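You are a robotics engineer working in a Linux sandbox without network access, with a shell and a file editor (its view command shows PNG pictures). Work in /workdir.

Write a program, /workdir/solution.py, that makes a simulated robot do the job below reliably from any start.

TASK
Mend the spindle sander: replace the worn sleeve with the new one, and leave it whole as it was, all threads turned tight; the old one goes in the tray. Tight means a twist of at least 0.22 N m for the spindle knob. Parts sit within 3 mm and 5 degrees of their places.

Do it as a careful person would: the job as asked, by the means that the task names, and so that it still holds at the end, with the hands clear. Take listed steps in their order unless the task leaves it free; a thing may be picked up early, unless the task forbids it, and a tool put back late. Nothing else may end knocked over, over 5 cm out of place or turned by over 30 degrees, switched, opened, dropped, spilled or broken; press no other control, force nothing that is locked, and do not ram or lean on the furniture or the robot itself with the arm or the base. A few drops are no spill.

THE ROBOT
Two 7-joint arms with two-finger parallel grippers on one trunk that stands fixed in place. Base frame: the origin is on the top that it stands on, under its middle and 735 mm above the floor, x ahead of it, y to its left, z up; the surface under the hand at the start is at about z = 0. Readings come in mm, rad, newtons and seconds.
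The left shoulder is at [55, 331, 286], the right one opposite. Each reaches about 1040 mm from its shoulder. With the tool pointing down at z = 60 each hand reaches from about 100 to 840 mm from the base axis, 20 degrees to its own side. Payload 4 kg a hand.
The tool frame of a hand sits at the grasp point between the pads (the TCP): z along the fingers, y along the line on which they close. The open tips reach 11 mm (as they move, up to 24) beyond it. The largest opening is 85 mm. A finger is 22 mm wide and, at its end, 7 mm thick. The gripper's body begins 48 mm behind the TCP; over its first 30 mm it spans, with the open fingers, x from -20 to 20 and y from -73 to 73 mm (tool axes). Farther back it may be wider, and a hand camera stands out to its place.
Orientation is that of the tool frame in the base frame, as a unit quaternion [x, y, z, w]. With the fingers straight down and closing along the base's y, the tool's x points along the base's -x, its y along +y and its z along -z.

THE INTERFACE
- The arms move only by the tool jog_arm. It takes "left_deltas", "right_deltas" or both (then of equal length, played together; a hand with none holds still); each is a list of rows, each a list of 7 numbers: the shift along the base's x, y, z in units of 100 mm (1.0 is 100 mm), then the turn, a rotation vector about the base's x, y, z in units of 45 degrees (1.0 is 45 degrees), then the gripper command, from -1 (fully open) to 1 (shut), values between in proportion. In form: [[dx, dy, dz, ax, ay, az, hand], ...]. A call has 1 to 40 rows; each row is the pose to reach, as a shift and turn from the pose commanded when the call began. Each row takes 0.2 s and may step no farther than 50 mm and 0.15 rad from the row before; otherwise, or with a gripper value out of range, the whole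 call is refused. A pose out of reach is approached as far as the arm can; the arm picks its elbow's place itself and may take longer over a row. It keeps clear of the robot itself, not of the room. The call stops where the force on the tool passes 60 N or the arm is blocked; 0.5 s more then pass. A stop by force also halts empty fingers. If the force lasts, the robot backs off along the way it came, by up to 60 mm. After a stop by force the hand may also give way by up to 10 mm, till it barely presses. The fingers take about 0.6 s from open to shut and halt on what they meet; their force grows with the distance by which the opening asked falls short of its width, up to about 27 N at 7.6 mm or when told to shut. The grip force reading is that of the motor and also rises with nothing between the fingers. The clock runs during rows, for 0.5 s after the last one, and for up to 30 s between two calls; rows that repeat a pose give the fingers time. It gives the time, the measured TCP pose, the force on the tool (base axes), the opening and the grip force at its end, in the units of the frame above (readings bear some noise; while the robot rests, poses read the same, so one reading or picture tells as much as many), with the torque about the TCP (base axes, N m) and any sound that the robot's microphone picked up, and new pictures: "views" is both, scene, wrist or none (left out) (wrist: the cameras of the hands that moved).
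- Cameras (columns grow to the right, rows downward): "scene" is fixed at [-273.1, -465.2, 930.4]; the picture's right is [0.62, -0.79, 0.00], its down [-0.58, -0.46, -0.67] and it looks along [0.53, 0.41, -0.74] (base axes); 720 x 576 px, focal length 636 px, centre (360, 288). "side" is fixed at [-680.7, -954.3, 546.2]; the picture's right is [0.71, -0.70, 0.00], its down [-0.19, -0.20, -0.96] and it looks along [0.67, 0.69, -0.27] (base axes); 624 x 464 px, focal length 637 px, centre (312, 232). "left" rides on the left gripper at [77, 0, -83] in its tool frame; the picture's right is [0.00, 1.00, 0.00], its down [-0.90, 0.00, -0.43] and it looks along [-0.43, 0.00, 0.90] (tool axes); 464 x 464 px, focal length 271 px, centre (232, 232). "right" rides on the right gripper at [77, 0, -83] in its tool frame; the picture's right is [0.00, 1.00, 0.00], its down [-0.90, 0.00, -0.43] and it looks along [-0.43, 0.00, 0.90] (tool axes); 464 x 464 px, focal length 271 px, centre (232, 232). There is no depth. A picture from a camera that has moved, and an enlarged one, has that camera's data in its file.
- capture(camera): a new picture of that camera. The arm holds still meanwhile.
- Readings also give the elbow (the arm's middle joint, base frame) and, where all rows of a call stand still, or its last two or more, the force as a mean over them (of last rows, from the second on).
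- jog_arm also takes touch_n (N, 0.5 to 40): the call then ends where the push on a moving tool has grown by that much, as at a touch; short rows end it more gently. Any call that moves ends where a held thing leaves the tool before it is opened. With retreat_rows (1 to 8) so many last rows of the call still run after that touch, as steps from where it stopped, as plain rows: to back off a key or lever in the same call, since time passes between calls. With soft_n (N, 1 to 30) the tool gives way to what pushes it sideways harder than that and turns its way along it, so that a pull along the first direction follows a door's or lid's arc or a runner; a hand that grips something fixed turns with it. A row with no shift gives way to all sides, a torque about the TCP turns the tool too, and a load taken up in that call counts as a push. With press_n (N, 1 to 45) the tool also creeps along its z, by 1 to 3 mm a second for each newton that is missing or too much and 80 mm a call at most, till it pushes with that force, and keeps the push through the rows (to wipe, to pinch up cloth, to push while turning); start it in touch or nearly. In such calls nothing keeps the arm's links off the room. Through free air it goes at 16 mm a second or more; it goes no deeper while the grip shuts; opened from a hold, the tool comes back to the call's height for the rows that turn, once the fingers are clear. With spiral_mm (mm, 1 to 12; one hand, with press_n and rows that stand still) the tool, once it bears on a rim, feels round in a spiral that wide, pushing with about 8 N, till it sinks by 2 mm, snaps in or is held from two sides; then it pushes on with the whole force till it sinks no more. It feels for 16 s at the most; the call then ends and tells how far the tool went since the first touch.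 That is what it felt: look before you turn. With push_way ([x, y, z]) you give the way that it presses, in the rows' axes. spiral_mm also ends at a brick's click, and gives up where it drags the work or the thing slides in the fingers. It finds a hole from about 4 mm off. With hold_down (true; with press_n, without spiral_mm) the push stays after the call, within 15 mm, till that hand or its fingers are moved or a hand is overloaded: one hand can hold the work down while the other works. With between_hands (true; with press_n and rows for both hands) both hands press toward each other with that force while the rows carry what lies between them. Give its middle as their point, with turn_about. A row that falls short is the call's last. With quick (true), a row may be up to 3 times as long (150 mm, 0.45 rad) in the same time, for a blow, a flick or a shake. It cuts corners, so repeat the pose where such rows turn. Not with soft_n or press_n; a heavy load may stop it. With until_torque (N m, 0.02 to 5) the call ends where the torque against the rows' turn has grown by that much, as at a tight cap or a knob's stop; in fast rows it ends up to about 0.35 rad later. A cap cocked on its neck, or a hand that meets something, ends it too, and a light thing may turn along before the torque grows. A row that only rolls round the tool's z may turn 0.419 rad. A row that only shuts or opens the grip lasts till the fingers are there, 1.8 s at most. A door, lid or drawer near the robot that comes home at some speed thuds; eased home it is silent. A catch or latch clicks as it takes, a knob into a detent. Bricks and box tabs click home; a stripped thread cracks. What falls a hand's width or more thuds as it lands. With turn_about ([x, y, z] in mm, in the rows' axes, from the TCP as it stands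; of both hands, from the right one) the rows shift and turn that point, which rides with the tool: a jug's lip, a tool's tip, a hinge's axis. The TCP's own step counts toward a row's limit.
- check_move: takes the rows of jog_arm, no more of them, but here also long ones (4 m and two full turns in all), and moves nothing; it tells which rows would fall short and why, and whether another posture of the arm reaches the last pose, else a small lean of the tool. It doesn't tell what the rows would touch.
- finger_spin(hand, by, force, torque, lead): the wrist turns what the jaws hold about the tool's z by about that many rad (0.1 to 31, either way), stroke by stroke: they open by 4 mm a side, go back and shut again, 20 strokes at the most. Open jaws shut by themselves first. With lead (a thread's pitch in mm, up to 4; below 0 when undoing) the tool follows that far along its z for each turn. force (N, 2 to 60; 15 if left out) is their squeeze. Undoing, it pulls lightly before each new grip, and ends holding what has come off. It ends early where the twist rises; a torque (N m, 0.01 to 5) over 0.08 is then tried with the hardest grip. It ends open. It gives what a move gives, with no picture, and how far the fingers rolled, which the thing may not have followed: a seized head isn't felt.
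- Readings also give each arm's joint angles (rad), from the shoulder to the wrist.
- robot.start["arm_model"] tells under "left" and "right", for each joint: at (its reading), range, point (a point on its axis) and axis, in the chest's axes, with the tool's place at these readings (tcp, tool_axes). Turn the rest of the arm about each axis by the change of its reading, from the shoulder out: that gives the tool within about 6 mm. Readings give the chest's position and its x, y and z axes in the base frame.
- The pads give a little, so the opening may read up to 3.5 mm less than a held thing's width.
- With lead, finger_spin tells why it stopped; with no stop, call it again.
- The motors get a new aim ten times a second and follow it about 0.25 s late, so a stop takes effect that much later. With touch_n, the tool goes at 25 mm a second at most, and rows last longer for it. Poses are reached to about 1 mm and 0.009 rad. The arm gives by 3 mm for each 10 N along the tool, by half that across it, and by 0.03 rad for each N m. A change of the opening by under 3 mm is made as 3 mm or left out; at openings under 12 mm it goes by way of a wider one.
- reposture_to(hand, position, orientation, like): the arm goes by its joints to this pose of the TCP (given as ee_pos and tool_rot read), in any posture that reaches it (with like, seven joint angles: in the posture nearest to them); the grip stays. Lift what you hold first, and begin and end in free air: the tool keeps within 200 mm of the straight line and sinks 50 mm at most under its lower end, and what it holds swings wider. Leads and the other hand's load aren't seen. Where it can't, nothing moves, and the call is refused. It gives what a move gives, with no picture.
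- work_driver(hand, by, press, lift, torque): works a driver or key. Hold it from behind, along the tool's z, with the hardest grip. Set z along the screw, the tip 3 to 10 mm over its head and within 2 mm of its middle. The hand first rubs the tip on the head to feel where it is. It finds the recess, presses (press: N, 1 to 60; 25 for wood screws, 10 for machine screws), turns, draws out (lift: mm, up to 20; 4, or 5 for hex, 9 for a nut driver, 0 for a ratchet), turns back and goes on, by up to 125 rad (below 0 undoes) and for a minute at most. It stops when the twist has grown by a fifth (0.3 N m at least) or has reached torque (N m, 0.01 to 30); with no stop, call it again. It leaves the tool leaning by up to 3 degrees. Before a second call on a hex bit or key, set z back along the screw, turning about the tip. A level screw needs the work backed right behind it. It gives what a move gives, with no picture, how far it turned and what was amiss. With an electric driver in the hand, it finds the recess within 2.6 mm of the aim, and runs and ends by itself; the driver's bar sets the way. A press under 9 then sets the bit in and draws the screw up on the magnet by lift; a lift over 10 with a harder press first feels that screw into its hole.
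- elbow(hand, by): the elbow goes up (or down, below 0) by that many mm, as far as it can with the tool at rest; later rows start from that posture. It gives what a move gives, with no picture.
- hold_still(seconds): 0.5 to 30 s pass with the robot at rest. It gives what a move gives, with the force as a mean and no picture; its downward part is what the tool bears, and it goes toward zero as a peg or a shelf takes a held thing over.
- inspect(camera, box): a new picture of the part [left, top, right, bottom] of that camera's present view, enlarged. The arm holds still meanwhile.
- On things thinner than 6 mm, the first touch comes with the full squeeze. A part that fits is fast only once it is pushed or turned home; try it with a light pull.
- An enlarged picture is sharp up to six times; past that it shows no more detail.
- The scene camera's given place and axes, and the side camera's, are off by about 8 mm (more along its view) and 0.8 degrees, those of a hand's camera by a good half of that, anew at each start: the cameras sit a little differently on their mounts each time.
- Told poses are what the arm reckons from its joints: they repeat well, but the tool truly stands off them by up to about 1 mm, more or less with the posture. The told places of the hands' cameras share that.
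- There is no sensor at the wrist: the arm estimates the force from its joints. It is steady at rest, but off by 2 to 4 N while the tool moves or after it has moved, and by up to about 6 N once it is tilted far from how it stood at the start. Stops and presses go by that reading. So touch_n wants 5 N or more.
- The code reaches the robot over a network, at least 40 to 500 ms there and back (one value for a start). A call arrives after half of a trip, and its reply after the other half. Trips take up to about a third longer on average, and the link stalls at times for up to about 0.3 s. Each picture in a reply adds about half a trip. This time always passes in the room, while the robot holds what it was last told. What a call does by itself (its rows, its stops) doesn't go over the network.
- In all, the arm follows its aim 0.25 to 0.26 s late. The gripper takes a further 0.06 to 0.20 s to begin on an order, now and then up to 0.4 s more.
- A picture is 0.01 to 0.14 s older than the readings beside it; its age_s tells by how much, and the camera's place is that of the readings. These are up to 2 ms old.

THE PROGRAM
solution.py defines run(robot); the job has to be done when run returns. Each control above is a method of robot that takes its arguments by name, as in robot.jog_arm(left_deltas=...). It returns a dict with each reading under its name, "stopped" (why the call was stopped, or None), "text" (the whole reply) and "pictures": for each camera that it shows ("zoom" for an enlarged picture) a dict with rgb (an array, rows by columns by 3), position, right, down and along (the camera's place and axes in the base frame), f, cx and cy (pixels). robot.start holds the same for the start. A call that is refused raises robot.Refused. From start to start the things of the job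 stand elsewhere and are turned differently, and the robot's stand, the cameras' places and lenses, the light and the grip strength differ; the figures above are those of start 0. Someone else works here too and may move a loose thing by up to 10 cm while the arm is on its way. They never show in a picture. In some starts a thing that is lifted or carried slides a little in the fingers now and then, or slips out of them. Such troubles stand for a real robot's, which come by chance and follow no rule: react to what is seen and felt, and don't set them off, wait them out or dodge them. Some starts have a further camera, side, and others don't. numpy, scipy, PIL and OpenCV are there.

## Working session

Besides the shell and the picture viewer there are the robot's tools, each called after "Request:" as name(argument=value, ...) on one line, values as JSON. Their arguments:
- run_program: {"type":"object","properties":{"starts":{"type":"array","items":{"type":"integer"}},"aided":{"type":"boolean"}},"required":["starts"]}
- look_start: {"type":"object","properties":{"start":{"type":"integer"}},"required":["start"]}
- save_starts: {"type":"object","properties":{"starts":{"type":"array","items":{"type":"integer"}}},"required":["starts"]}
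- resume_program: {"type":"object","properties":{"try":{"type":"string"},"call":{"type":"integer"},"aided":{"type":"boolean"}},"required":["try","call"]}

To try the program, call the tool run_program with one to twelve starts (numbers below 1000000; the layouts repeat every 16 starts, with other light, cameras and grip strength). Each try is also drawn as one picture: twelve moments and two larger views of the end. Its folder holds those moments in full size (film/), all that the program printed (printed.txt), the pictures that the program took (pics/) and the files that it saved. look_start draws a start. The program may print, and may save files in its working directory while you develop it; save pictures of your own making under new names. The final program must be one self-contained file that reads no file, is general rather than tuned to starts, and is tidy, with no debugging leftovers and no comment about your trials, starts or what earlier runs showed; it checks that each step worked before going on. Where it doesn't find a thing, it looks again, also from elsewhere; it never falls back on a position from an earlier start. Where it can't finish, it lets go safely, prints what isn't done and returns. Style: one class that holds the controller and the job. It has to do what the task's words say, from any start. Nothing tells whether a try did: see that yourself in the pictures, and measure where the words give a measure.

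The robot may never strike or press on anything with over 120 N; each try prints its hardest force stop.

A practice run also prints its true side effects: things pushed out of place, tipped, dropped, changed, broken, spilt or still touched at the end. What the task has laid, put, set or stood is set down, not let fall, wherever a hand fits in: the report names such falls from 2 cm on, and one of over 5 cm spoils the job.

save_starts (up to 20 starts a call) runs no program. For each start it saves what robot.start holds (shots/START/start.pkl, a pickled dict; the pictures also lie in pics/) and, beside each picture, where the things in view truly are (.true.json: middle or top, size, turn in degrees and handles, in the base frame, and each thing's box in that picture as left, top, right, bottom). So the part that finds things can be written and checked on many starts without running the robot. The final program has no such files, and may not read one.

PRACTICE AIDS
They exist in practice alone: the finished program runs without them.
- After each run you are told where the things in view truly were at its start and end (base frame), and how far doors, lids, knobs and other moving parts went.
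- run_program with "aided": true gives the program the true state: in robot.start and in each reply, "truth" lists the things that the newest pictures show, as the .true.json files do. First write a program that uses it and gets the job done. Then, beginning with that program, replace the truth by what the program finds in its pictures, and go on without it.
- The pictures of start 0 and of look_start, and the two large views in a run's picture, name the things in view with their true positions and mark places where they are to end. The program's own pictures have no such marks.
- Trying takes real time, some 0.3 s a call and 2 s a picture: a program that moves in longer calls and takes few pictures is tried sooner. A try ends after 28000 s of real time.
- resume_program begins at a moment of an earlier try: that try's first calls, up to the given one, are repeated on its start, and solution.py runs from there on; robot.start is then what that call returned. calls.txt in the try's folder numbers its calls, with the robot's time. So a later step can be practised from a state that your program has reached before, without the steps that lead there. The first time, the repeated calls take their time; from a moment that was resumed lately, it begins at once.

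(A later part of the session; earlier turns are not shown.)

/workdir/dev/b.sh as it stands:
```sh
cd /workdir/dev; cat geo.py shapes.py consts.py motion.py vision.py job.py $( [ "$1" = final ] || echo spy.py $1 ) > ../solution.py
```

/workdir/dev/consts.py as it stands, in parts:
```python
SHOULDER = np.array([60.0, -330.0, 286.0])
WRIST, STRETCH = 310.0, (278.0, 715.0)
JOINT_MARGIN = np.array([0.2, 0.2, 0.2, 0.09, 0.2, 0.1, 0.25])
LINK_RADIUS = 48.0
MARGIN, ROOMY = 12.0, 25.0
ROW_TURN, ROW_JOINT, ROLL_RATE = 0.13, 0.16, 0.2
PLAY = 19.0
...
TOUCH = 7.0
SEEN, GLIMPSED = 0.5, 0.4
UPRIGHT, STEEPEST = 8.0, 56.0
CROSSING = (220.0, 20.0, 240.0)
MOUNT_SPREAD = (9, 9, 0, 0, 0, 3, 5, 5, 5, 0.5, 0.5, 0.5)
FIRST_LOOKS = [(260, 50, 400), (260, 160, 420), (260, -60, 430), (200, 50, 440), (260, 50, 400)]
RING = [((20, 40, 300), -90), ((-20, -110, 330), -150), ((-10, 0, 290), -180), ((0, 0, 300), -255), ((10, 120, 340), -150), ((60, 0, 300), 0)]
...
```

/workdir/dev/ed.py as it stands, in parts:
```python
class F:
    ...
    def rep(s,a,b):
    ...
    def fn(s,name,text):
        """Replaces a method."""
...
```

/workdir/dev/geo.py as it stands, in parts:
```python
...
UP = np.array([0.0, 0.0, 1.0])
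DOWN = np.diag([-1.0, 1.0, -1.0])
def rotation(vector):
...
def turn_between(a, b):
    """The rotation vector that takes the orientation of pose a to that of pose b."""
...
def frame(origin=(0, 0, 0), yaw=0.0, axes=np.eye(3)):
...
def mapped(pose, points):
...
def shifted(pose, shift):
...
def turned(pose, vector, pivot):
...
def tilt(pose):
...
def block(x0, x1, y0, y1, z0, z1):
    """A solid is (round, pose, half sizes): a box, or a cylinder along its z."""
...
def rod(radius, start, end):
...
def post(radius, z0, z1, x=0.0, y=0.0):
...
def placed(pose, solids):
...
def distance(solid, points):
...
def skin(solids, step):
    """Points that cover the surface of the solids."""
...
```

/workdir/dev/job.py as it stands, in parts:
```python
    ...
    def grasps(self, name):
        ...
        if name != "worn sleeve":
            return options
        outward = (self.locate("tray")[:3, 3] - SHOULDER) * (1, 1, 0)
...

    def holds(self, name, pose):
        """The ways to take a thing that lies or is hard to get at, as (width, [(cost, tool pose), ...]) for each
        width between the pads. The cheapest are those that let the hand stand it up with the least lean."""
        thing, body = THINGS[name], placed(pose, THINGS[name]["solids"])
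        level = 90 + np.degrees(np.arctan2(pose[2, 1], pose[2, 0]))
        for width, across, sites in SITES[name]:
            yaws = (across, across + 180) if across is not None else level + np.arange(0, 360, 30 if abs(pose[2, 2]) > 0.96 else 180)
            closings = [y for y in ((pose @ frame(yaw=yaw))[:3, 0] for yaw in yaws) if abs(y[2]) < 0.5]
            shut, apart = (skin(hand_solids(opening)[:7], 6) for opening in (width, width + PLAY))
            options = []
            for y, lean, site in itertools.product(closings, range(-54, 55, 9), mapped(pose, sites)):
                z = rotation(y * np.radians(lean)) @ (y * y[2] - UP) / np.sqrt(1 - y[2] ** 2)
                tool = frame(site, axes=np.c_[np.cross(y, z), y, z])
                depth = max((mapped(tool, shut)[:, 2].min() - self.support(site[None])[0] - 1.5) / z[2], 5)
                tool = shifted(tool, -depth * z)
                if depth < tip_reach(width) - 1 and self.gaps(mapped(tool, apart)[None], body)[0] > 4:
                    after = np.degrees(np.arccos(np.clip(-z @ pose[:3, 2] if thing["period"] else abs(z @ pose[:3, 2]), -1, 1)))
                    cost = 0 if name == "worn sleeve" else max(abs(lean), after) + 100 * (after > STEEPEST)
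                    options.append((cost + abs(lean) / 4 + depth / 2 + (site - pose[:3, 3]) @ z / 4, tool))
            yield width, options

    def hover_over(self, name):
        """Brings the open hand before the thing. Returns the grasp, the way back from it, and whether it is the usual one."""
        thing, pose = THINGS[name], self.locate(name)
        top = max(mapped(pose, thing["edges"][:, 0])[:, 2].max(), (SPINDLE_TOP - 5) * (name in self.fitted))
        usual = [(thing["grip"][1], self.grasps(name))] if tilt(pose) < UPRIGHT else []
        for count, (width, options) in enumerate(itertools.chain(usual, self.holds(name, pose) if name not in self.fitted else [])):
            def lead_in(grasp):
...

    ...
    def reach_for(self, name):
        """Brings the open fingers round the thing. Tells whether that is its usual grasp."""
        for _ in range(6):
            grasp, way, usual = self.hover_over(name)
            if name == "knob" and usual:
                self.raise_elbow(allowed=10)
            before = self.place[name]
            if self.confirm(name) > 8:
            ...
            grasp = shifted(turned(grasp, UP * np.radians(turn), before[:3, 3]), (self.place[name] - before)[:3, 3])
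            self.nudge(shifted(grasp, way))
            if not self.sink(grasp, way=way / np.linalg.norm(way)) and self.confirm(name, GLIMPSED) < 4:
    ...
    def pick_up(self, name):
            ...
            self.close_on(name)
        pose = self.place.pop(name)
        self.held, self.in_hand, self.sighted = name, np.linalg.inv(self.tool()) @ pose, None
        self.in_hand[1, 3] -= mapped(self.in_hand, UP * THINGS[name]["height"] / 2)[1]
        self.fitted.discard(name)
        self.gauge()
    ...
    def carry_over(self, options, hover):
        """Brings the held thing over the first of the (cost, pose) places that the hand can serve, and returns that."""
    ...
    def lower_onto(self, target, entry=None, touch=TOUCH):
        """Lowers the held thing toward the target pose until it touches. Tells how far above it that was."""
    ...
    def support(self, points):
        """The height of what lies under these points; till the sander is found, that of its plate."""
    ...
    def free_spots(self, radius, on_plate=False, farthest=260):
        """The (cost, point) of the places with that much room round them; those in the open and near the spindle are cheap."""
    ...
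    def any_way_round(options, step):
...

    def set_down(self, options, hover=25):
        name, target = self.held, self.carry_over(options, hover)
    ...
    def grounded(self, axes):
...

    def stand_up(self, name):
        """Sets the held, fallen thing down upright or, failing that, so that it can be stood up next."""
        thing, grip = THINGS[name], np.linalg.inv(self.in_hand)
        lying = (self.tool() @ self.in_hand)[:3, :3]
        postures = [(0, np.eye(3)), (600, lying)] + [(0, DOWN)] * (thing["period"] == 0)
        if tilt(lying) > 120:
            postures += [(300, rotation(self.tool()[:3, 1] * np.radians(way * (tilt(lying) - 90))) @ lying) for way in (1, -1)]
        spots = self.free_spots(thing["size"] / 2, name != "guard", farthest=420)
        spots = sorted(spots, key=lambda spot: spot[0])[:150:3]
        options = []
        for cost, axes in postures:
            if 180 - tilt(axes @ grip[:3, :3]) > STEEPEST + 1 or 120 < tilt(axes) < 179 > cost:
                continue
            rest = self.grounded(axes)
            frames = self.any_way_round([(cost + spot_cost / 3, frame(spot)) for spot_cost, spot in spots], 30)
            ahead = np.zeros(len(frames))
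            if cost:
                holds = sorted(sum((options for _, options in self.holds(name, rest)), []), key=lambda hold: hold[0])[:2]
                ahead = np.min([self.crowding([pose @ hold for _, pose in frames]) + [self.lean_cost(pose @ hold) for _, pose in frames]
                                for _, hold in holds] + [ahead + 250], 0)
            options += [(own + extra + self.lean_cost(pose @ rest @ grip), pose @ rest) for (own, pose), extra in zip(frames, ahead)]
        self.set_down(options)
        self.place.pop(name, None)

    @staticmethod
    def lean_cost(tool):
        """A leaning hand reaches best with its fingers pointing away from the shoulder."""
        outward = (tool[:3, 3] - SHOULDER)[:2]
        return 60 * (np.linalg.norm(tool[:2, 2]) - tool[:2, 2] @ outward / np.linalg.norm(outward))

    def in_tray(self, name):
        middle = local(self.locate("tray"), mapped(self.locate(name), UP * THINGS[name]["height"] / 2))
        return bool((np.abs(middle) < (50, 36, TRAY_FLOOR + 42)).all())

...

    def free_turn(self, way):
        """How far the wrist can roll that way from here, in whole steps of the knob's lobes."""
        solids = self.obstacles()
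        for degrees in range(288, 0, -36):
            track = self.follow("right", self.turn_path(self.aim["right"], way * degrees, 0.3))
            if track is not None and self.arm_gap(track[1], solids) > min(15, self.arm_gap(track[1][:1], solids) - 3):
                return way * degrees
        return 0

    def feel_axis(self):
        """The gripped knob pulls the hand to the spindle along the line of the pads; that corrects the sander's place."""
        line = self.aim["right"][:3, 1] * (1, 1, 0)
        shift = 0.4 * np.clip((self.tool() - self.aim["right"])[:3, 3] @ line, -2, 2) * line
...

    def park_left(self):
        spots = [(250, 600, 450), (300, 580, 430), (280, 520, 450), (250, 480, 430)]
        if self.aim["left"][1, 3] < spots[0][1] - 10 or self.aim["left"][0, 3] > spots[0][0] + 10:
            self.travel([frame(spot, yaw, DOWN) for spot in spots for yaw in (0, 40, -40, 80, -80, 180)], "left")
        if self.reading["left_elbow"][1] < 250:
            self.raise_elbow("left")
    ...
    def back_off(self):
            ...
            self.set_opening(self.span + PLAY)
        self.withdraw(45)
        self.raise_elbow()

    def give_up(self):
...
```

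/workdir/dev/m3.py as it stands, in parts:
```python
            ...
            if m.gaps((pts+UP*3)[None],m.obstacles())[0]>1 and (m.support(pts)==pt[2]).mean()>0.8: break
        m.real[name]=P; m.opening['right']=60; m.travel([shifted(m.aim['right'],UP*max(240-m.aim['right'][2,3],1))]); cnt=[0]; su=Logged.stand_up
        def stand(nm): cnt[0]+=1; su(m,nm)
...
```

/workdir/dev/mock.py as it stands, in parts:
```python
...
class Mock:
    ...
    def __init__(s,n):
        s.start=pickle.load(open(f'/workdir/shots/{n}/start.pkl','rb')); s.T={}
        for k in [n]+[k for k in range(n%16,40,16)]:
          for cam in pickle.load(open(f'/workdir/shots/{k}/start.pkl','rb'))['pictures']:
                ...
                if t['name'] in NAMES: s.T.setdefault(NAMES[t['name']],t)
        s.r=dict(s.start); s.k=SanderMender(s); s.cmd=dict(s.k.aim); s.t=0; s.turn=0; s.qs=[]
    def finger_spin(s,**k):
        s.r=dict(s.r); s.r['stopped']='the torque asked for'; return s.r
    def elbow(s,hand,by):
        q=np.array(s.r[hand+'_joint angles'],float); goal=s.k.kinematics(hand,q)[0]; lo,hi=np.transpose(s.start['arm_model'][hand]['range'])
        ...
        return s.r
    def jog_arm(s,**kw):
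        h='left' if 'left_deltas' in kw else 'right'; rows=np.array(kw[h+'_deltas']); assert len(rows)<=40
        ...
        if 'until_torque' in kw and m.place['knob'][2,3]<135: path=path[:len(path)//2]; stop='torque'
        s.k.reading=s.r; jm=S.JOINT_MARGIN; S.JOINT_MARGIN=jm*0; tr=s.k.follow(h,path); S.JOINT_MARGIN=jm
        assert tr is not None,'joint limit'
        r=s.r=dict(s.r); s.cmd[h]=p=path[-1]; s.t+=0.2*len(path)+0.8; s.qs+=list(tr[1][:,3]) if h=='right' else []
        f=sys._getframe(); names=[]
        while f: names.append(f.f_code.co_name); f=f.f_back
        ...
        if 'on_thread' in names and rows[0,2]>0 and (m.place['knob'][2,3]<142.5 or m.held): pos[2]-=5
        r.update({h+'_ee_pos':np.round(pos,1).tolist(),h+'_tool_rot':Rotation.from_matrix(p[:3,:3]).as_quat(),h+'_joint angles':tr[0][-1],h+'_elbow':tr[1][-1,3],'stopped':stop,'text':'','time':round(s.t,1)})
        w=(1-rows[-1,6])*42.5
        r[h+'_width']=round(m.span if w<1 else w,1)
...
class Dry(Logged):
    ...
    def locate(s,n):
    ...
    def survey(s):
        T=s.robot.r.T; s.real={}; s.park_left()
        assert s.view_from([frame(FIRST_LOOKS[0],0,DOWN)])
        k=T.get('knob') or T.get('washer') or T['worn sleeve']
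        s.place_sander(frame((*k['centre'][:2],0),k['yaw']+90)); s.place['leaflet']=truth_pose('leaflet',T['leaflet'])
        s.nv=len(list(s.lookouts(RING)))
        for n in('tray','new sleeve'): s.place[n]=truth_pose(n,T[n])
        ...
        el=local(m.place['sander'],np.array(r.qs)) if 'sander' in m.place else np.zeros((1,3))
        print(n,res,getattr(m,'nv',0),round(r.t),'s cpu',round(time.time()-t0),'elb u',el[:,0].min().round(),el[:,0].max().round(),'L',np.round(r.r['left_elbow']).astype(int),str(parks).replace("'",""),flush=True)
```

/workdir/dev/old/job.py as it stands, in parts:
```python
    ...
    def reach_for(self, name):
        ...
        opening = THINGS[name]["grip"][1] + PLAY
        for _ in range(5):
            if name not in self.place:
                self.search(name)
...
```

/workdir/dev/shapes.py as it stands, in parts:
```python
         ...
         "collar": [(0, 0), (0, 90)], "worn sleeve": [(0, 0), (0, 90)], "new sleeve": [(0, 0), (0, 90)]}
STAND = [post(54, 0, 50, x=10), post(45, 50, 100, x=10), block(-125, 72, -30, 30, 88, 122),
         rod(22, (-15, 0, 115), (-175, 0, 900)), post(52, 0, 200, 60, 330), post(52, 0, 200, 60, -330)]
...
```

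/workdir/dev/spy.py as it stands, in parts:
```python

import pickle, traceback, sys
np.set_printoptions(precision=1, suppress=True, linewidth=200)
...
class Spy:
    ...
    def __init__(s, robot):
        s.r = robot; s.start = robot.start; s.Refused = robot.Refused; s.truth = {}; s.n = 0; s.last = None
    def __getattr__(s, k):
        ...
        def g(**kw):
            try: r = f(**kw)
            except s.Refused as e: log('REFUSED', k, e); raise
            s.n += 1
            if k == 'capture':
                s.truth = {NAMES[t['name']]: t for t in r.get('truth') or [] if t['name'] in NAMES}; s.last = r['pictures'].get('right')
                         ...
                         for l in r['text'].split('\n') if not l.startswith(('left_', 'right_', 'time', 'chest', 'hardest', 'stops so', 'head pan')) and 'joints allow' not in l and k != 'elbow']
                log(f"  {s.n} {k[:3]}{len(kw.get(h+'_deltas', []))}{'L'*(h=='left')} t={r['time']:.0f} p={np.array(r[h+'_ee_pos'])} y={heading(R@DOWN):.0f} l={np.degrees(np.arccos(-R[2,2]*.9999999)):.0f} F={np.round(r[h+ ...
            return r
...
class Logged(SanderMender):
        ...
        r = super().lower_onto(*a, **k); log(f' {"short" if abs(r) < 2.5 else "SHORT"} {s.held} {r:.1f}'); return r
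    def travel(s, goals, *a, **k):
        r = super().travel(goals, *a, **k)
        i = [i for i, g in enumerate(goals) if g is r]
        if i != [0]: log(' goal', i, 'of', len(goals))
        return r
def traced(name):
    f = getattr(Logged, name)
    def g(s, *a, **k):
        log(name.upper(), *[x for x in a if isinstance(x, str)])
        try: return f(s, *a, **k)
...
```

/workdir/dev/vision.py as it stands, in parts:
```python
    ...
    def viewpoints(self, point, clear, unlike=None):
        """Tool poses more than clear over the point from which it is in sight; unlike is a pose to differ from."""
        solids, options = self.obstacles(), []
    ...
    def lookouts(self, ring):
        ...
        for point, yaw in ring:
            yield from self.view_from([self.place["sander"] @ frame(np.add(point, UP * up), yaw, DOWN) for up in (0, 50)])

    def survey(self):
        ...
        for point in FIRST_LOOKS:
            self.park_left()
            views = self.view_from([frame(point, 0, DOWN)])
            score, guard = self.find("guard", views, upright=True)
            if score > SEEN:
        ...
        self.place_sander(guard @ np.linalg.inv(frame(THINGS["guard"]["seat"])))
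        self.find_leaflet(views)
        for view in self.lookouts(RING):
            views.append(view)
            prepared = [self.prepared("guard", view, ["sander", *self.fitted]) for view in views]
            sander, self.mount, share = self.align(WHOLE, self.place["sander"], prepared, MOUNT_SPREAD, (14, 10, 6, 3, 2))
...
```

```bash
cd /workdir/dev; mkdir -p old/v2; cp geo.py shapes.py consts.py motion.py vision.py job.py spy.py mock.py old/v2/; cat ed.py
cat > motion.py <<'E'


class SanderMender:
    """Changes the sanding sleeve with the right hand, guided by that hand's camera.

    A step that goes amiss but can be tried again raises InterruptedError; one that can't, RuntimeError.
    """

    def __init__(self, robot):
        self.robot = robot
        self.reading = robot.start
        self.aim, self.opening = self.tool(), 85.0
        camera = robot.start["pictures"]["right"]
        axes = np.c_[camera["right"], camera["down"], camera["along"]]
        self.mount = np.linalg.inv(self.tool()) @ frame(camera["position"], axes=Rotation.from_matrix(axes).as_matrix())
        self.place, self.last_seen, self.unseen = {}, {}, []
        self.fitted = {"guard", "knob", "collar", "washer", "worn sleeve"}
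        self.held = self.in_hand = self.sighted = self.span = None
        self.random = np.random.default_rng(0)

    # ------------------------------------------------------------------ the arms and the room round them

    def tool(self, hand="right"):
        return frame(self.reading[hand + "_ee_pos"], axes=Rotation.from_quat(self.reading[hand + "_tool_rot"]).as_matrix())

    def angles(self, hand="right"):
        return np.array(self.reading[hand + "_joint angles"], float)

    def kinematics(self, postures, hand="right"):
        """For each set of joint angles: the tool's pose, and each joint's point and axis."""
        model = self.robot.start["arm_model"][hand]
        points, axes = np.array(model["point"])[..., None], np.array(model["axis"])[..., None]
        turns = np.subtract(postures, model["at"])[..., None, None] * axes
        links = np.tile(np.eye(4), (len(postures), 7, 1, 1))
        links[..., :3, :3] = Rotation.from_rotvec(turns.reshape(-1, 3)).as_matrix().reshape(-1, 7, 3, 3)
        links[..., :3, 3:] = points - links[..., :3, :3] @ points
        chain = frame(self.robot.start["chest position"], axes=np.transpose(self.robot.start["chest axes"]))
        for joint in range(7):
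            chain = links[:, joint] = chain @ links[:, joint]
        return (chain @ frame(model["tcp"], axes=np.transpose(model["tool_axes"])),
                (links[..., :3, :3] @ points + links[..., :3, 3:])[..., 0], (links[..., :3, :3] @ axes)[..., 0])

    def solve(self, goals, postures, hand="right", free=(1, 1, 0, 1, 1, 1, 1)):
        """Turns the free joints from the postures till the tool is at the goals. Returns the new postures and
        how far (rad) each keeps within the joints' ranges; that is negative, too, for a goal that isn't reached."""
        for _ in range(14):
            poses, points, axes = self.kinematics(postures, hand)
            miss = np.c_[(goals - poses)[:, :3, 3] / 1000, turn_between(poses, goals)]
            reached = np.abs(miss).max(1) < 0.001
            if reached.all():
                break
            slopes = np.dstack([np.cross(axes, poses[:, None, :3, 3] - points) / 1000, axes]) * np.reshape(free, (7, 1))
            step = (slopes @ np.linalg.solve(slopes.transpose(0, 2, 1) @ slopes + 1e-4 * np.eye(6), miss[..., None]))[..., 0]
            postures = postures + step / np.maximum(2 * np.abs(step[:, :6]).max(1, keepdims=True), 1)
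        low, high = np.transpose(self.robot.start["arm_model"][hand]["range"])
        postures = (postures + np.pi) % (2 * np.pi) - np.pi
        return postures, np.where(reached, (np.minimum(postures - low, high - postures) - JOINT_MARGIN).min(1), -1)

    def obstacles(self, hand="right", skip=()):
        other = "left" if hand == "right" else "right"
        points = self.kinematics([self.angles(other)], other)[1][0]
        solids = STAND + [rod(60, points[a], points[b]) for a, b in ((0, 1), (1, 3), (3, 5), (5, 6))]
        solids += placed(self.tool(other), [block(-60, 100, -75, 75, -170, 24)])
        for name, pose in self.place.items():
            if name not in skip:
                solids += placed(pose, THINGS[name]["solids"])
        return solids

    def hand_points(self, opening=None, load=True):
        solids = hand_solids(self.span + 2 if self.held else opening or self.opening)
        if self.held and load:
            solids += placed(self.in_hand, THINGS[self.held]["solids"])
        return skin(solids, 16)

    def arm_gaps(self, joints, solids):
        links = [np.linspace(joints[:, a], joints[:, b], 8, axis=1) for a, b in ((2, 3), (3, 5), (5, 6))]
        return gaps(np.hstack(links), solids, ROOMY + LINK_RADIUS) - LINK_RADIUS

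    def prospects(self, goals, stops, opening=None, skip=()):
        """For tool poses, each to be entered from a stop before it: a cost that grows as the room for hand and arm
        shrinks and is endless where there is none, and the best posture at the stop."""
        points, solids = self.hand_points(opening, load=False), self.obstacles(skip=skip) + self.unseen
        costs, postures, fit = np.full(len(goals), np.inf), np.tile(HOME, (len(goals), 1)), np.arange(len(goals))
        for rise, share in ((3, 0), (25, 0), (3, 0.35), (3, 0.7)):
            poses = goals[fit] + share * (stops[fit] - goals[fit])
            fit = fit[gaps(mapped(poses, points) + rise * UP, solids) > 2.5]
        fit = fit[gaps(mapped(stops[fit], self.hand_points(opening)), self.obstacles() + self.unseen) > 3]
        for swivel in (0, 0.4, -0.4, 0.8, -0.8):
            todo = fit[costs[fit] > 30 * abs(swivel)]
            if len(todo):
                there, slack = self.solve(goals[todo], np.tile(HOME + swivel * SWIVEL, (len(todo), 1)))
                before, slack_before = self.solve(stops[todo], there)
                room = np.minimum(*(self.arm_gaps(self.kinematics(angles)[1], solids) for angles in (there, before)))
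                slack = np.minimum(slack, slack_before)
                cost = 30 * abs(swivel) + 100 * np.maximum(0.2 - slack, 0) + ROOMY - room + 3 * np.abs(there[:, 6])
                better = (slack > 0) & (room > 5) & (np.abs(before - there).max(1) < 0.8) & (there[:, 5] > 0.3) & (cost < costs[todo])
                costs[todo[better]], postures[todo[better]] = cost[better], before[better]
        fit = costs < np.inf
        costs[fit] += sum(2 * (ROOMY - gaps(mapped(goals[fit], points) + rise * UP, solids)) for rise in (10, 20))
        return costs, postures

    def route(self, goal, hand="right"):
        """The postures at the corners of a clear way to the goal's posture, or None. Two trees of ways grow from
        the two ends till they meet: first upward, over the top of things, and then at random."""
        solids = self.obstacles(hand) + self.unseen
        points = self.hand_points() if hand == "right" else skin(hand_solids(85), 16)
        ends = np.array([self.solve(self.tool(hand)[None], [self.angles(hand)], hand, np.ones(7))[0][0], goal])
        low, high = np.transpose(self.robot.start["arm_model"][hand]["range"]) + (JOINT_MARGIN, -JOINT_MARGIN)

        def room(postures):
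            poses, joints, _ = self.kinematics(postures, hand)
            return np.minimum(gaps(mapped(poses, points), solids), self.arm_gaps(joints, solids))

        def advance(start, end):
            steps = np.linspace(start, end, int(np.abs(end - start) @ LEVERS / 25) + 2)
            needed = np.minimum((room_at_ends + np.abs(steps[:, None] - ends) @ LEVERS / 50).min(1), MARGIN)
            return steps[int(np.cumprod(room(steps[1:]) > needed[1:]).sum())]

        def grow(tree, target):
            branch = min(tree, key=lambda branch: np.abs(branch[-1] - target) @ LEVERS)
            tree.append(branch + [advance(branch[-1], target)])
            return tree[-1][-1]

        def targets():
            poses = self.kinematics(ends, hand)[0]
            yield 0, goal
            for height, side in itertools.product(poses[:, 2, 3].max() + np.array([0, 15, 35, 60, 90, 130, 180, 240]), (0, 1)):
                lifted, slack = self.solve(shifted(poses[side], UP * (height - poses[side, 2, 3]))[None], ends[[side]], hand)
                if slack[0] > 0:
                    yield side, lifted[0]
            for count in range(300):
                near = trees[count % 2][self.random.integers(len(trees[count % 2]))][-1]
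                yield count % 2, np.clip(near + self.random.normal(0, 0.08 * (1 + count % 5), 7), low, high)

        room_at_ends, trees = room(ends) - 1.5, [[[end]] for end in ends]
        for side, target in targets():
            tip = grow(trees[side], target)
            if np.array_equal(grow(trees[1 - side], tip), tip):
                corners, path = trees[0][-1] + trees[1][-1][-2::-1], [ends[0]]
                while len(corners) > 1:
                    clear = (i for i in range(len(corners) - 1, 1, -1) if np.array_equal(advance(corners[0], corners[i]), corners[i]))
                    corners = corners[next(clear, 1):]
                    path.append(corners[0])
                return path
        return None

    # ------------------------------------------------------------------ moving

    def check_grip(self):
        if self.held and (self.reading["right_width"] < self.span / 2 or "left the tool" in self.reading["text"]):
            name, self.held = self.held, None
            self.last_seen[name] = (self.tool() @ self.in_hand)[:3, 3]
            raise InterruptedError(f"the {name} left the fingers")

    def swing(self, path, hand="right"):
        """Takes the arm through the postures, in steps so short that it keeps to the straight way between them."""
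        for start, end in itertools.pairwise(path):
            steps = np.linspace(start, end, int(np.abs(end - start)[:6].max() / 0.5) + 2)[1:]
            for posture, pose in zip(steps, self.kinematics(steps, hand)[0]):
                self.reading = self.robot.reposture_to(hand=hand, position=pose[:3, 3].tolist(), like=posture.tolist(),
                                                       orientation=Rotation.from_matrix(pose[:3, :3]).as_quat().tolist())
                self.aim = self.tool()
                self.check_grip()
                if self.reading["stopped"] or np.linalg.norm((self.tool(hand) - pose)[:3, 3]) > 8:
                    raise InterruptedError("the arm was stopped on its way")

    def travel(self, options, opening=None, skip=(), lead_in=lambda goal: np.zeros(3)):
        """Goes for the best of the (cost, tool pose) options that the hand can reach and returns it, or None.
        lead_in gives the shift from that pose to the place before it at which the hand stops."""
        if not options:
            return None
        costs, goals = (np.array(part) for part in zip(*options))
        extra, postures = self.prospects(goals, np.array([shifted(goal, lead_in(goal)) for goal in goals]), opening, skip)
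        costs = costs + extra + 3 * np.abs(postures - self.angles()).max(1)
        for best in np.argsort(costs)[:min(np.isfinite(costs).sum(), 4)]:
            if opening and opening < self.opening:
                self.set_opening(opening)
            path = self.route(postures[best])
            if path is not None:
                self.swing(path)
                if opening and opening > self.opening:
                    self.set_opening(opening)
                return goals[best]
        return None

    def rows(self, path):
        """As many of the poses as one call can take, as its rows."""
        rows, last, before = [], np.zeros(3), self.aim
        for pose in path[:40]:
            turn = turn_between(self.aim, pose)
            turn = min(turn, turn * (1 - 2 * np.pi / max(np.linalg.norm(turn), 1e-6)), key=lambda t: np.linalg.norm(t - last))
            if rows and np.linalg.norm(turn - last) > np.linalg.norm(turn_between(before, pose)) + 0.01:
                break
            rows.append(np.r_[(pose - self.aim)[:3, 3] / 100, turn / (np.pi / 4), max(1 - 2 * self.opening / 85, -1)].tolist())
            last, before = turn, pose
        return rows

    def play(self, path, bound=False, **options):
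        """Moves the tool along the path and tells whether it was stopped. Bound is a hand that bears on something."""
        stopped = False
        while path and not stopped:
            rows = self.rows(path)
            self.reading = self.robot.jog_arm(right_deltas=rows, **options)
            stopped = bool(self.reading["stopped"]) or "out of reach" in self.reading["text"]
            self.aim = path[len(rows) - 1] if bound and not stopped else self.tool()
            path = path[len(rows):]
        self.check_grip()
        return stopped

    def set_opening(self, opening, bound=False):
        self.opening = opening
        self.play([self.aim] * 2, bound=bound)

    def nudge(self, goal):
        self.play(line(self.aim, goal) + [goal])

    def rise(self, height):
        self.play(line(self.aim, shifted(self.aim, UP * height)))

    def withdraw(self, height):
        """Takes the hand up, straight or back along its fingers, as far as that way is clear."""
        points, solids, paths = self.hand_points(), self.obstacles(), []
        for way in (UP, -self.aim[:3, 2]):
            poses = np.array([self.aim] + line(self.aim, shifted(self.aim, way * height / max(way[2], 0.7))))
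            room = gaps(mapped(poses, points), solids)
            clear = (room > min(room[0] - 2, 2)) & (self.solve(poses, np.tile(self.angles(), (len(poses), 1)))[1] > -0.06)
            paths.append(list(poses[1:][np.cumprod(clear[1:]) > 0]))
        self.play(max(paths, key=lambda path: path[-1][2, 3] // 10 if path else -np.inf))

    def sink(self, goal, careful=(), way=UP, touch=TOUCH):
        """Feels its way in to the goal, slowly near the careful heights. Tells whether it touched."""
        left, path = (self.aim - goal)[:3, 3] @ way, []
        while left > 0:
            left = max(left - (2 if any(-5 < goal[2, 3] + left - mark < 9 for mark in careful) else 5), 0)
            path.append(shifted(goal, way * left))
        return self.play(path or [goal], touch_n=touch)
E
python - <<'E'
from ed import F
g=F('geo')
g.rep('''    """The rotation vector that takes the orientation of pose a to that of pose b."""
    return Rotation.from_matrix(b[:3, :3] @ a[:3, :3].T).as_rotvec()''','''    """The rotation vector that takes the orientation of pose a to that of pose b."""
    return Rotation.from_matrix(b[..., :3, :3] @ a[..., :3, :3].swapaxes(-1, -2)).as_rotvec()''')
g.rep('''def mapped(pose, points):
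    return np.asarray(points, float) @ pose[:3, :3].T + pose[:3, 3]
''','''def mapped(pose, points):
    """The points, moved by the pose or by each of a stack of poses."""
    return np.asarray(points, float) @ pose[..., :3, :3].swapaxes(-1, -2) + (pose[:, None] if pose.ndim > 2 else pose)[..., :3, 3]
''')
g.rep('''def heading(pose):''','''def line(start, end):
    """Poses in short steps on the straight way from start to end."""
    shift, turn = (end - start)[:3, 3], turn_between(start, end)
    count = int(max(np.linalg.norm(shift) / ROW_SHIFT, np.linalg.norm(turn) / ROW_TURN)) + 1
    return [shifted(turned(start, turn * share, start[:3, 3]), shift * share) for share in np.arange(1, count + 1) / count]


def heading(pose):''')
g.rep('''def hidden(solids''','''def gaps(clouds, solids, most=25.0):
    """For each cloud of points its least distance from the solids, up to most."""
    gap, middle = np.full(len(clouds), most), clouds.mean(1)
    spread = np.linalg.norm(clouds - middle[:, None], axis=-1).max(1)
    for solid in solids:
        near = distance(solid, middle) - spread < gap
        if near.any():
            gap[near] = np.minimum(gap[near], distance(solid, clouds[near]).min(1))
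    return gap


def hidden(solids''')
s=F('shapes'); s.rep('post(52, 0, 200, 60, 330), post(52, 0, 200, 60, -330)]','post(52, 0, 340, 60, 330), post(52, 0, 340, 60, -330)]')
c=F('consts')
c.rep('''WRIST, STRETCH = 310.0, (278.0, 715.0)
''','''HOME, SWIVEL = np.array([1.1, 0.3, 0, 1.4, 0, 1.4, 0]), np.array([0.7, 0, 1, 0, 0, 0, 0])
PARKED = (-1.0, 0.04, 0, 1.36, 0, 1.74)
LEVERS = np.array([550, 600, 400, 500, 330, 330, 100])
''')
c.rep('ROW_TURN, ROW_JOINT, ROLL_RATE = 0.13, 0.16, 0.2','ROW_SHIFT, ROW_TURN, ROLL_RATE = 12.0, 0.13, 0.2')
c.rep('CROSSING = (220.0, 20.0, 240.0)\n','OVERHEAD = 240.0\n')
E
cat ed.py; grep -n 'aim\["\|opening\["\|self.line\|self.gaps\|ranked\|crowding\|travel\|raise_elbow\|CROSSING\|STRETCH\|follow\|arm_gap\|lean_cost' vision.py job.py | cut -c1-170
```

```text
class F:
    def __init__(s,n): s.n='/workdir/dev/'+n+'.py'; s.s=open(s.n).read()
    def rep(s,a,b):
        assert s.s.count(a)==1,(s.s.count(a),a); s.s=s.s.replace(a,b); open(s.n,'w').write(s.s)
    def fn(s,name,text):
        """Replaces a method."""
        import re
        m=re.search(r'(    @staticmethod\n)?    def '+name+r'\(.*?(?=\n    def |\n    @static|\n    # ---|\n\ndef |\Z)',s.s,re.S); assert m,name
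        s.s=s.s[:m.start()]+text.strip('\n')+'\n'*bool(text.strip())+s.s[m.end()+(not text.strip()):]; open(s.n,'w').write(s.s)
class F:
    def __init__(s,n): s.n='/workdir/dev/'+n+'.py'; s.s=open(s.n).read()
    def rep(s,a,b):
        assert s.s.count(a)==1,(s.s.count(a),a); s.s=s.s.replace(a,b); open(s.n,'w').write(s.s)
    def fn(s,name,text):
        """Replaces a method."""
        import re
        m=re.search(r'(    @staticmethod\n)?    def '+name+r'\(.*?(?=\n    def |\n    @static|\n    # ---|\n\ndef |\Z)',s.s,re.S); assert m,name
        s.s=s.s[:m.start()]+text.strip('\n')+'\n'*bool(text.strip())+s.s[m.end()+(not text.strip()):]; open(s.n,'w').write(s.s)
vision.py:137:        return [] if self.travel(goals) is None else [self.look()]
vision.py:147:        return self.ranked(options)
vision.py:195:            self.travel([shifted(self.aim["right"], UP * max(CROSSING[2] - self.aim["right"][2, 3], 1))])
vision.py:197:                yield from self.view_from(self.viewpoints(self.last_seen[name] * (1, 1, 0), CROSSING[2]))
job.py:33:                if depth < tip_reach(width) - 1 and self.gaps(mapped(tool, apart)[None], body)[0] > 4:
job.py:48:            grasp = self.travel(self.ranked(options, width + PLAY, skip=[name]), opening=width + PLAY, lead_in=lead_in)
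job.py:59:                self.raise_elbow(allowed=10)
job.py:68:            self.play(self.line(self.aim["right"], shifted(grasp, way), 12))
job.py:107:        goal = self.travel(self.ranked([(cost, pose @ grip) for cost, pose in options]), lead_in=lambda _: UP * hover)
job.py:116:        self.nudge(shifted(goal, UP * (self.aim["right"][2, 3] - goal[2, 3])))
job.py:127:        self.withdraw(top + 50 - self.aim["right"][2, 3])
job.py:151:        costs += 0.6 * np.maximum(140 - high, 0) + np.maximum(STRETCH[0] + 20 - np.linalg.norm((spots - SHOULDER)[:, :2], axis=1), 0)
job.py:205:                ahead = np.min([self.crowding([pose @ hold for _, pose in frames]) + [self.lean_cost(pose @ hold) for _, pose in frames]
job.py:207:            options += [(own + extra + self.lean_cost(pose @ rest @ grip), pose @ rest) for (own, pose), extra in zip(frames, ahead)]
job.py:212:    def lean_cost(tool):
job.py:273:            track = self.follow("right", self.turn_path(self.aim["right"], way * degrees, 0.3))
job.py:274:            if track is not None and self.arm_gap(track[1], solids) > min(15, self.arm_gap(track[1][:1], solids) - 3):
job.py:280:        line = self.aim["right"][:3, 1] * (1, 1, 0)
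job.py:281:        shift = 0.4 * np.clip((self.tool() - self.aim["right"])[:3, 3] @ line, -2, 2) * line
job.py:287:        if self.opening["right"] == 0:
job.py:289:        knob, yaw = self.place["knob"], heading(self.aim["right"][:3, :3] @ DOWN)
job.py:291:        self.play(self.line(self.aim["right"], start), bound=True)
job.py:301:        start, degrees = self.aim["right"], self.free_turn(way)
job.py:310:        start, height = self.aim["right"], self.tool()[2, 3]
job.py:337:                    self.play([shifted(self.aim["right"], -1.5 * UP)], bound=True)
job.py:339:                    self.play([shifted(self.aim["right"], 1.5 * UP)], bound=True)
job.py:365:            self.aim["right"], self.opening["right"] = self.tool(), self.reading["right_width"]
job.py:376:        if self.aim["left"][1, 3] < spots[0][1] - 10 or self.aim["left"][0, 3] > spots[0][0] + 10:
job.py:377:            self.travel([frame(spot, yaw, DOWN) for spot in spots for yaw in (0, 40, -40, 80, -80, 180)], "left")
job.py:379:            self.raise_elbow("left")
job.py:400:        self.raise_elbow()
job.py:409:                self.sink(shifted(self.aim["right"], -UP * self.aim["right"][2, 3]))
```

```bash
cd /workdir/dev; python - <<'E'
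from ed import F
import re
for n in ('vision','job'):
    f=F(n); s=f.s.replace('self.aim["right"], self.opening["right"]','self.aim, self.opening').replace('self.aim["right"]','self.aim').replace('self.opening["right"]','self.opening').replace('self.gaps(','gaps(')
    open(f.n,'w').write(s)
m=F('motion')
m.fn('hand_points','''
    def hand_points(self, opening=None, load=True):
        """Points on an empty hand with that opening or, with none, on the right hand as it is."""
        solids = hand_solids(opening or (self.span + 2 if self.held else self.opening))
        if self.held and load and not opening:
            solids += placed(self.in_hand, THINGS[self.held]["solids"])
        return skin(solids, 16)
''')
m.rep('''        solids = self.obstacles(hand) + self.unseen
        points = self.hand_points() if hand == "right" else skin(hand_solids(85), 16)
''','''        points, solids = self.hand_points(85 if hand == "left" else None), self.obstacles(hand) + self.unseen
''')
v=F('vision')
v.fn('view_from','''
    def view_from(self, options):
        """The view from the best of the (cost, tool pose) options that can be reached, as a list of one, or of none."""
        return [] if self.travel(options) is None else [self.look()]
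''')
v.rep('''"""Tool poses more than clear over the point from which it is in sight; unlike is a pose to differ from."""''','''"""The (cost, tool pose) of views of the point from more than clear over it; unlike is a pose to differ from."""''')
v.rep('return self.ranked(options)','return options')
v.rep('''self.view_from([self.place["sander"] @ frame(np.add(point, UP * up), yaw, DOWN) for up in (0, 50)])''','''self.view_from([(up, self.place["sander"] @ frame(np.add(point, UP * up), yaw, DOWN)) for up in (0, 50)])''')
v.rep('''            self.park_left()
            views = self.view_from([frame(point, 0, DOWN)])
''','''            self.nudge(frame(point, 0, DOWN))
            views = [self.look()]
''')
v.rep('''        self.find_leaflet(views)
        for view in self.lookouts(RING):''','''        self.find_leaflet(views)
        self.unseen = [block(-1000, 1000, -1000, 1000, 0, THINGS["leaflet"]["height"])]
        self.park_left()
        for view in self.lookouts(RING):''')
v.rep('''        self.find_leaflet(views)
        for name in ("tray", "new sleeve"):''','''        self.find_leaflet(views)
        self.unseen = []
        for name in ("tray", "new sleeve"):''')
v.rep('''            self.travel([shifted(self.aim, UP * max(CROSSING[2] - self.aim[2, 3], 1))])
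''','''            self.withdraw(max(OVERHEAD - self.aim[2, 3], 1))
''')
v.rep('CROSSING[2]','OVERHEAD')
c=F('consts'); c.rep('[(260, 50, 400), (260, 160, 420), (260, -60, 430), (200, 50, 440), (260, 50, 400)]','[(260, 50, 400), (220, 90, 440), (260, -60, 430), (200, 20, 440), (260, 50, 400)]')
c.rep('UPRIGHT, STEEPEST = 8.0, 56.0\n','UPRIGHT, STEEPEST = 8.0, 50.0\n')
s=F('shapes'); s.rep('''STAND = [''','''# How far from upright a thing may be let go and still rocks back onto its foot, in degrees.
ROCKS_BACK = {"guard": 10, "knob": 16, "collar": 30, "washer": 20, "new sleeve": 15, "worn sleeve": 15}
STAND = [''')
j=F('job')
j.fn('grasps','''
    def grasps(self, name, pose):
        """The (cost, tool pose) of the usual ways to take a standing thing."""
        yaws = {"guard": [0], "knob": range(0, 360, 36)}.get(name, range(0, 360, 15))
        options = [(abs(lean), pose @ frame(UP * THINGS[name]["grip"][0], yaw, DOWN @ rotation((0, np.radians(lean), 0))))
                   for lean in ((0, 15, -15, 28, -28) if "sleeve" in name else (0,)) for yaw in yaws]
        if name != "worn sleeve":
            return options
        outward = (self.locate("tray")[:3, 3] - SHOULDER) * (1, 1, 0)
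        wanted = np.clip((np.linalg.norm(outward) - 500) / 310, 0, 0.48) * outward / np.linalg.norm(outward)
        return [(200 * np.linalg.norm(tool[:2, 2] - wanted[:2]), tool) for _, tool in options]
''')
j.fn('holds','''
    def holds(self, name, pose):
        """The ways to take a thing that lies or is hard to get at, as (width, [(cost, tool pose), ...]) for each
        width between the pads. The cheapest are those that let the hand stand it up with the least lean."""
        thing, body = THINGS[name], placed(pose, THINGS[name]["solids"])
        level = 90 + np.degrees(np.arctan2(pose[2, 1], pose[2, 0]))
        around = np.arange(0, 180, 30) if abs(pose[2, 2]) > 0.96 else np.array([0, 22, -22])
        for width, across, sites in SITES[name]:
            yaws = level + around if across is None else np.array([across])
            closings = [y for y in ((pose @ frame(yaw=yaw))[:3, 0] for yaw in np.r_[yaws, yaws + 180]) if abs(y[2]) < 0.5]
            shut, apart = (skin(hand_solids(opening)[:7], 6) for opening in (width, width + PLAY))
            options = []
            for y, lean, site in itertools.product(closings, range(-54, 55, 9), mapped(pose, sites)):
                z = rotation(y * np.radians(lean)) @ (y * y[2] - UP) / np.sqrt(1 - y[2] ** 2)
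                tool = frame(site, axes=np.c_[np.cross(y, z), y, z])
                depth = max((mapped(tool, shut)[:, 2].min() - self.support(site[None])[0] - 1.5) / z[2], 5)
                tool = shifted(tool, -depth * z)
                if depth < tip_reach(width) - 1 and gaps(mapped(tool, apart)[None], body)[0] > 4:
                    after = np.degrees(np.arccos(np.clip(-z @ pose[:3, 2] if thing["period"] else abs(z @ pose[:3, 2]), -1, 1)))
                    after -= ROCKS_BACK[name]
                    cost = 0 if name == "worn sleeve" else max(abs(lean), after + 8) + 150 * (after > STEEPEST)
                    options.append((cost + abs(lean) / 4 + 60 * abs(y[2]) + depth / 2 + (site - pose[:3, 3]) @ z / 4, tool))
            yield width, options
''')
j.rep('self.grasps(name))]','self.grasps(name, pose))]')
j.rep('self.travel(self.ranked(options, width + PLAY, skip=[name]), opening=width + PLAY, lead_in=lead_in)','self.travel(options, width + PLAY, [name], lead_in)')
j.rep('''            if name == "knob" and usual:
                self.raise_elbow(allowed=10)
''','')
j.rep('self.play(self.line(self.aim, shifted(grasp, way), 12))','self.nudge(shifted(grasp, way))')
j.rep('''        pose = self.place.pop(name)
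        self.held, self.in_hand''','''        pose = self.place.pop(name)
        if THINGS[name]["period"] == 0 and pose[:3, 2] @ self.aim[:3, 2] > 0:
            pose = pose @ frame(UP * THINGS[name]["height"], axes=DOWN)
        self.held, self.in_hand''')
j.rep('''        for _ in range(6):
            if self.pick_up''','''        for _ in range(5):
            if self.pick_up''')
j.rep('self.travel(self.ranked([(cost, pose @ grip) for cost, pose in options]), lead_in','self.travel([(cost, pose @ grip) for cost, pose in options], lead_in')
j.rep('np.maximum(STRETCH[0] + 20 - np','np.maximum(300 - np')
j.fn('set_down','''
    def set_down(self, options):
        name, target = self.held, self.carry_over(options, 25)
        if abs(self.lower_onto(target)) > 5:
            raise InterruptedError(f"the {name} didn't come to rest")
        if tilt(target) < ROCKS_BACK[name] + 1:
            target = frame((*target[:2, 3], self.support(target[None, :3, 3])[0]), heading(target))
        self.let_go(target)
''')
j.fn('stand_up','''
    def stand_up(self, name):
        """Sets the held thing down in the open: upright, or nearly so, or else so that it can be stood up next."""
        grip, lying = np.linalg.inv(self.in_hand), (self.tool() @ self.in_hand)[:3, :3]
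        lean, pivot = 180 - tilt(grip), np.cross(grip[:3, 2], -UP)
        nearly = rotation(pivot / (np.linalg.norm(pivot) + 1e-9) * np.radians(min(ROCKS_BACK[name], lean)))
        halfway = [rotation(self.aim[:3, 1] * np.radians(way * (tilt(lying) - 90))) @ lying for way in (1, -1)]
        spots = sorted(self.free_spots(THINGS[name]["size"] / 2, name != "guard", farthest=420), key=lambda spot: spot[0])
        places = self.any_way_round([(cost / 3, frame(spot)) for cost, spot in spots[::len(spots) // 45 + 1]], 30)
        for axes in [np.eye(3), nearly] + [axes for axes in halfway if tilt(lying) > 120 > tilt(axes)] + [lying]:
            if 180 - tilt(axes @ grip[:3, :3]) < STEEPEST + 1:
                rest = self.grounded(axes)
                goals = np.array([place @ rest @ grip for _, place in places])
                served = np.isfinite(self.prospects(goals, shifted(goals, 25 * UP))[0])
                options = self.handy(name, rest, list(itertools.compress(places, served)))
                if options:
                    return self.set_down(options)
        raise InterruptedError(f"there is no place to stand the {name} up")

    def handy(self, name, rest, places):
        """The (cost, pose) of the thing, resting so, at those of the (cost, place) where the hand can take it again."""
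        if tilt(rest) < ROCKS_BACK[name] + 1:
            width, ways = THINGS[name]["grip"][1], self.grasps(name, frame(yaw=heading(rest)))[:24:6]
        else:
            width, ways = min(self.holds(name, rest), key=lambda hold: min((cost for cost, _ in hold[1]), default=np.inf))
            ways = sorted(ways, key=lambda way: way[0])[:8]
        costs = np.full(len(places), np.inf)
        for cost, tool in ways if places else ():
            goals = np.array([place @ tool for _, place in places])
            stops = np.array([goal @ frame(-60 * UP) for goal in goals])
            costs = np.minimum(costs, cost + self.prospects(goals, stops, width + PLAY)[0])
        return [(own + cost, place @ rest) for (own, place), cost in zip(places, costs) if cost < np.inf]
''')
j.fn('lean_cost','')
j.fn('free_turn','''
    def free_turn(self, way):
        """How far the wrist can roll that way from here, in whole steps of the knob's lobes."""
        solids, posture, degrees = self.obstacles(), self.angles()[None], 0
        least = min(15, self.arm_gaps(self.kinematics(posture)[1], solids)[0] - 3)
        for pose in self.turn_path(self.aim, way * 288, np.radians(18.5))[1:]:
            posture, slack = self.solve(pose[None], posture, free=np.ones(7))
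            if slack[0] < 0 or self.arm_gaps(self.kinematics(posture)[1], solids)[0] < least:
                break
            degrees = way * (heading(pose) - heading(self.aim)) % 360
        return way * 36 * int((degrees + 1) // 36)
''')
j.rep('''        line = self.aim[:3, 1] * (1, 1, 0)
        shift = 0.4 * np.clip((self.tool() - self.aim)[:3, 3] @ line, -2, 2) * line''','''        across = self.aim[:3, 1] * (1, 1, 0)
        shift = 0.4 * np.clip((self.tool() - self.aim)[:3, 3] @ across, -2, 2) * across''')
j.rep('self.play(self.line(self.aim, start), bound=True)','self.play(line(self.aim, start), bound=True)')
j.fn('park_left','''
    def park_left(self):
        path = self.route(np.r_[PARKED, np.clip(self.angles("left")[6], -2.7, 2.7)], "left")
        self.swing(path or [], "left")
''')
j.rep('''        self.withdraw(45)
        self.raise_elbow()
''','''        self.withdraw(45)
''')
sp=F('spy')
sp.rep('''    def travel(s, goals, *a, **k):
        r = super().travel(goals, *a, **k)
        i = [i for i, g in enumerate(goals) if g is r]
        if i != [0]: log(' goal', i, 'of', len(goals))
        return r
''','''    def travel(s, goals, *a, **k):
        r = super().travel(goals, *a, **k)
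        if r is None: log(' NOGOAL of', len(goals))
        return r
    def route(s, *a):
        t = time.process_time(); r = super().route(*a); t = time.process_time() - t
        if r is None or len(r) > 4 or t > 2: log(' ROUTE', r and len(r), f'{t:.1f}s')
        return r
''')
sp.rep('import pickle, traceback, sys','import pickle, traceback, sys, time')
sp.rep('''            s.n += 1
''','''            s.n += 1; note = ''
            if k == 'reposture_to':
                h = kw['hand']; dq = np.abs(np.subtract(r[h + '_joint angles'], s.prev[h + '_joint angles'])).max(); dt = r['time'] - s.prev['time']
                note = f"dq={dq:.2f} dt={dt:.1f} cpu={t1 - s.cpu:.1f} off={np.abs(np.subtract(r[h + '_joint angles'], kw['like'])).max():.2f}"
            if 'right_ee_pos' in r: s.prev = r; s.cpu = time.process_time()
''')
sp.rep("            try: r = f(**kw)","            t1 = time.process_time()\n            try: r = f(**kw)")
sp.rep("s.n = 0; s.last = None","s.n = 0; s.last = None; s.prev = s.start; s.cpu = time.process_time()")
sp.rep("[6]:.1f}\", *extra)","[6]:.1f}\", note, *extra)")
k=F('mock')
a=k.s.index('    def elbow('); b=k.s.index('    def jog_arm(')
k.rep(k.s[a:b],'''    def update(s,h,p,q,stop=None,text=''):
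        r=s.r=dict(s.r); s.cmd[h]=p; P=s.k.kinematics([q],h)[1][0]
        r.update({h+'_ee_pos':np.round(p[:3,3],1).tolist(),h+'_tool_rot':Rotation.from_matrix(p[:3,:3]).as_quat(),h+'_joint angles':q,h+'_elbow':P[3],'stopped':stop,'text':text,'time':round(s.t,1)})
        if h=='right': s.qs.append(P[3])
        return r
    def reposture_to(s,hand,position,orientation,like):
        p=frame(position,axes=Rotation.from_quat(orientation).as_matrix()); q=np.array(like); s.t+=0.7+np.abs(q-s.r[hand+'_joint angles']).max()/0.33
        if s.m.held: s.top=max(getattr(s,'top',0),(p@s.m.in_hand)[2,3])
        return s.update(hand,p,q)
''')
a=k.s.index('        s.k.reading=s.r; jm'); b=k.s.index('        f=sys._getframe(); names')
k.rep(k.s[a:b],'''        q=np.array([s.r[h+'_joint angles']],float); p=a; text=''; lo,hi=np.transpose(s.start['arm_model'][h]['range'])
        for g in path:
            q2,slack=s.k.solve(g[None],q,h,np.ones(7))
            if slack[0]==-1 or (q2<lo).any() or (q2>hi).any() or np.abs(q2-q).max()>1: text='out of reach'; s.short=getattr(s,'short',0)+1; break
            q,p=q2,g
        s.t+=0.2*len(path)+0.8; r=s.update(h,p,q[0],stop,text)
''')
a=k.s.index("        r.update({h+'_ee_pos':np.round(pos"); b=k.s.index('        w=(1-rows')
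k.rep(k.s[a:b],"        r[h+'_ee_pos']=np.round(pos,1).tolist()\n")
k.rep("s.cmd=dict(s.k.aim)","s.cmd={h:s.k.tool(h) for h in('left','right')}")
k.rep("s.real={}; s.park_left()\n        assert s.view_from([frame(FIRST_LOOKS[0],0,DOWN)])","s.real={}; s.nudge(frame(FIRST_LOOKS[0],0,DOWN))\n        s.g0=round(s.arm_gaps(s.kinematics([s.angles()])[1],s.obstacles()[6:])[0])")
k.rep("        s.nv=len(list(s.lookouts(RING)))","        s.unseen=[block(-1000,1000,-1000,1000,0,265)]; s.park_left(); s.nv=len(list(s.lookouts(RING))); s.unseen=[]")
k.rep("'L',np.round","'g0',m.g0,'short',getattr(r,'short',0),'top',round(getattr(r,'top',0)),'L',np.round")
k.rep("for k in [n]+[k for k in range(n%16,40,16)]:","for k in [n]+list(range(n%16,40,16)):")
E
sh b.sh; cd /workdir/dev; export OMP_NUM_THREADS=1 OPENBLAS_NUM_THREADS=1; timeout 550 python mock.py 0 43 44 2003 33; grep -c "" /tmp/mock/log.txt; grep "ROUTE\|NOGOAL\|Error\|===" /tmp/mock/log.txt | head -40
```

```text
0 TypeError('can only concatenate list (not "float") to list') 0 8 s cpu 0 elb u -27.0 -27.0 g0 25 short 0 top 0 L [ 65 347 706] {}
43 TypeError('can only concatenate list (not "float") to list') 0 7 s cpu 0 elb u 41.0 41.0 g0 25 short 0 top 0 L [ 65 347 706] {}
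44 TypeError('can only concatenate list (not "float") to list') 0 7 s cpu 0 elb u -127.0 -127.0 g0 25 short 0 top 0 L [ 64 347 706] {}
2003 TypeError('can only concatenate list (not "float") to list') 0 8 s cpu 0 elb u -102.0 -102.0 g0 25 short 0 top 0 L [ 65 347 706] {}
33 TypeError('can only concatenate list (not "float") to list') 0 8 s cpu 0 elb u -28.0 -28.0 g0 -25 short 0 top 0 L [ 65 347 706] {}
180
=== start 0
TypeError: can only concatenate list (not "float") to list
=== start 43
TypeError: can only concatenate list (not "float") to list
=== start 44
TypeError: can only concatenate list (not "float") to list
=== start 2003
TypeError: can only concatenate list (not "float") to list
=== start 33
TypeError: can only concatenate list (not "float") to list
```

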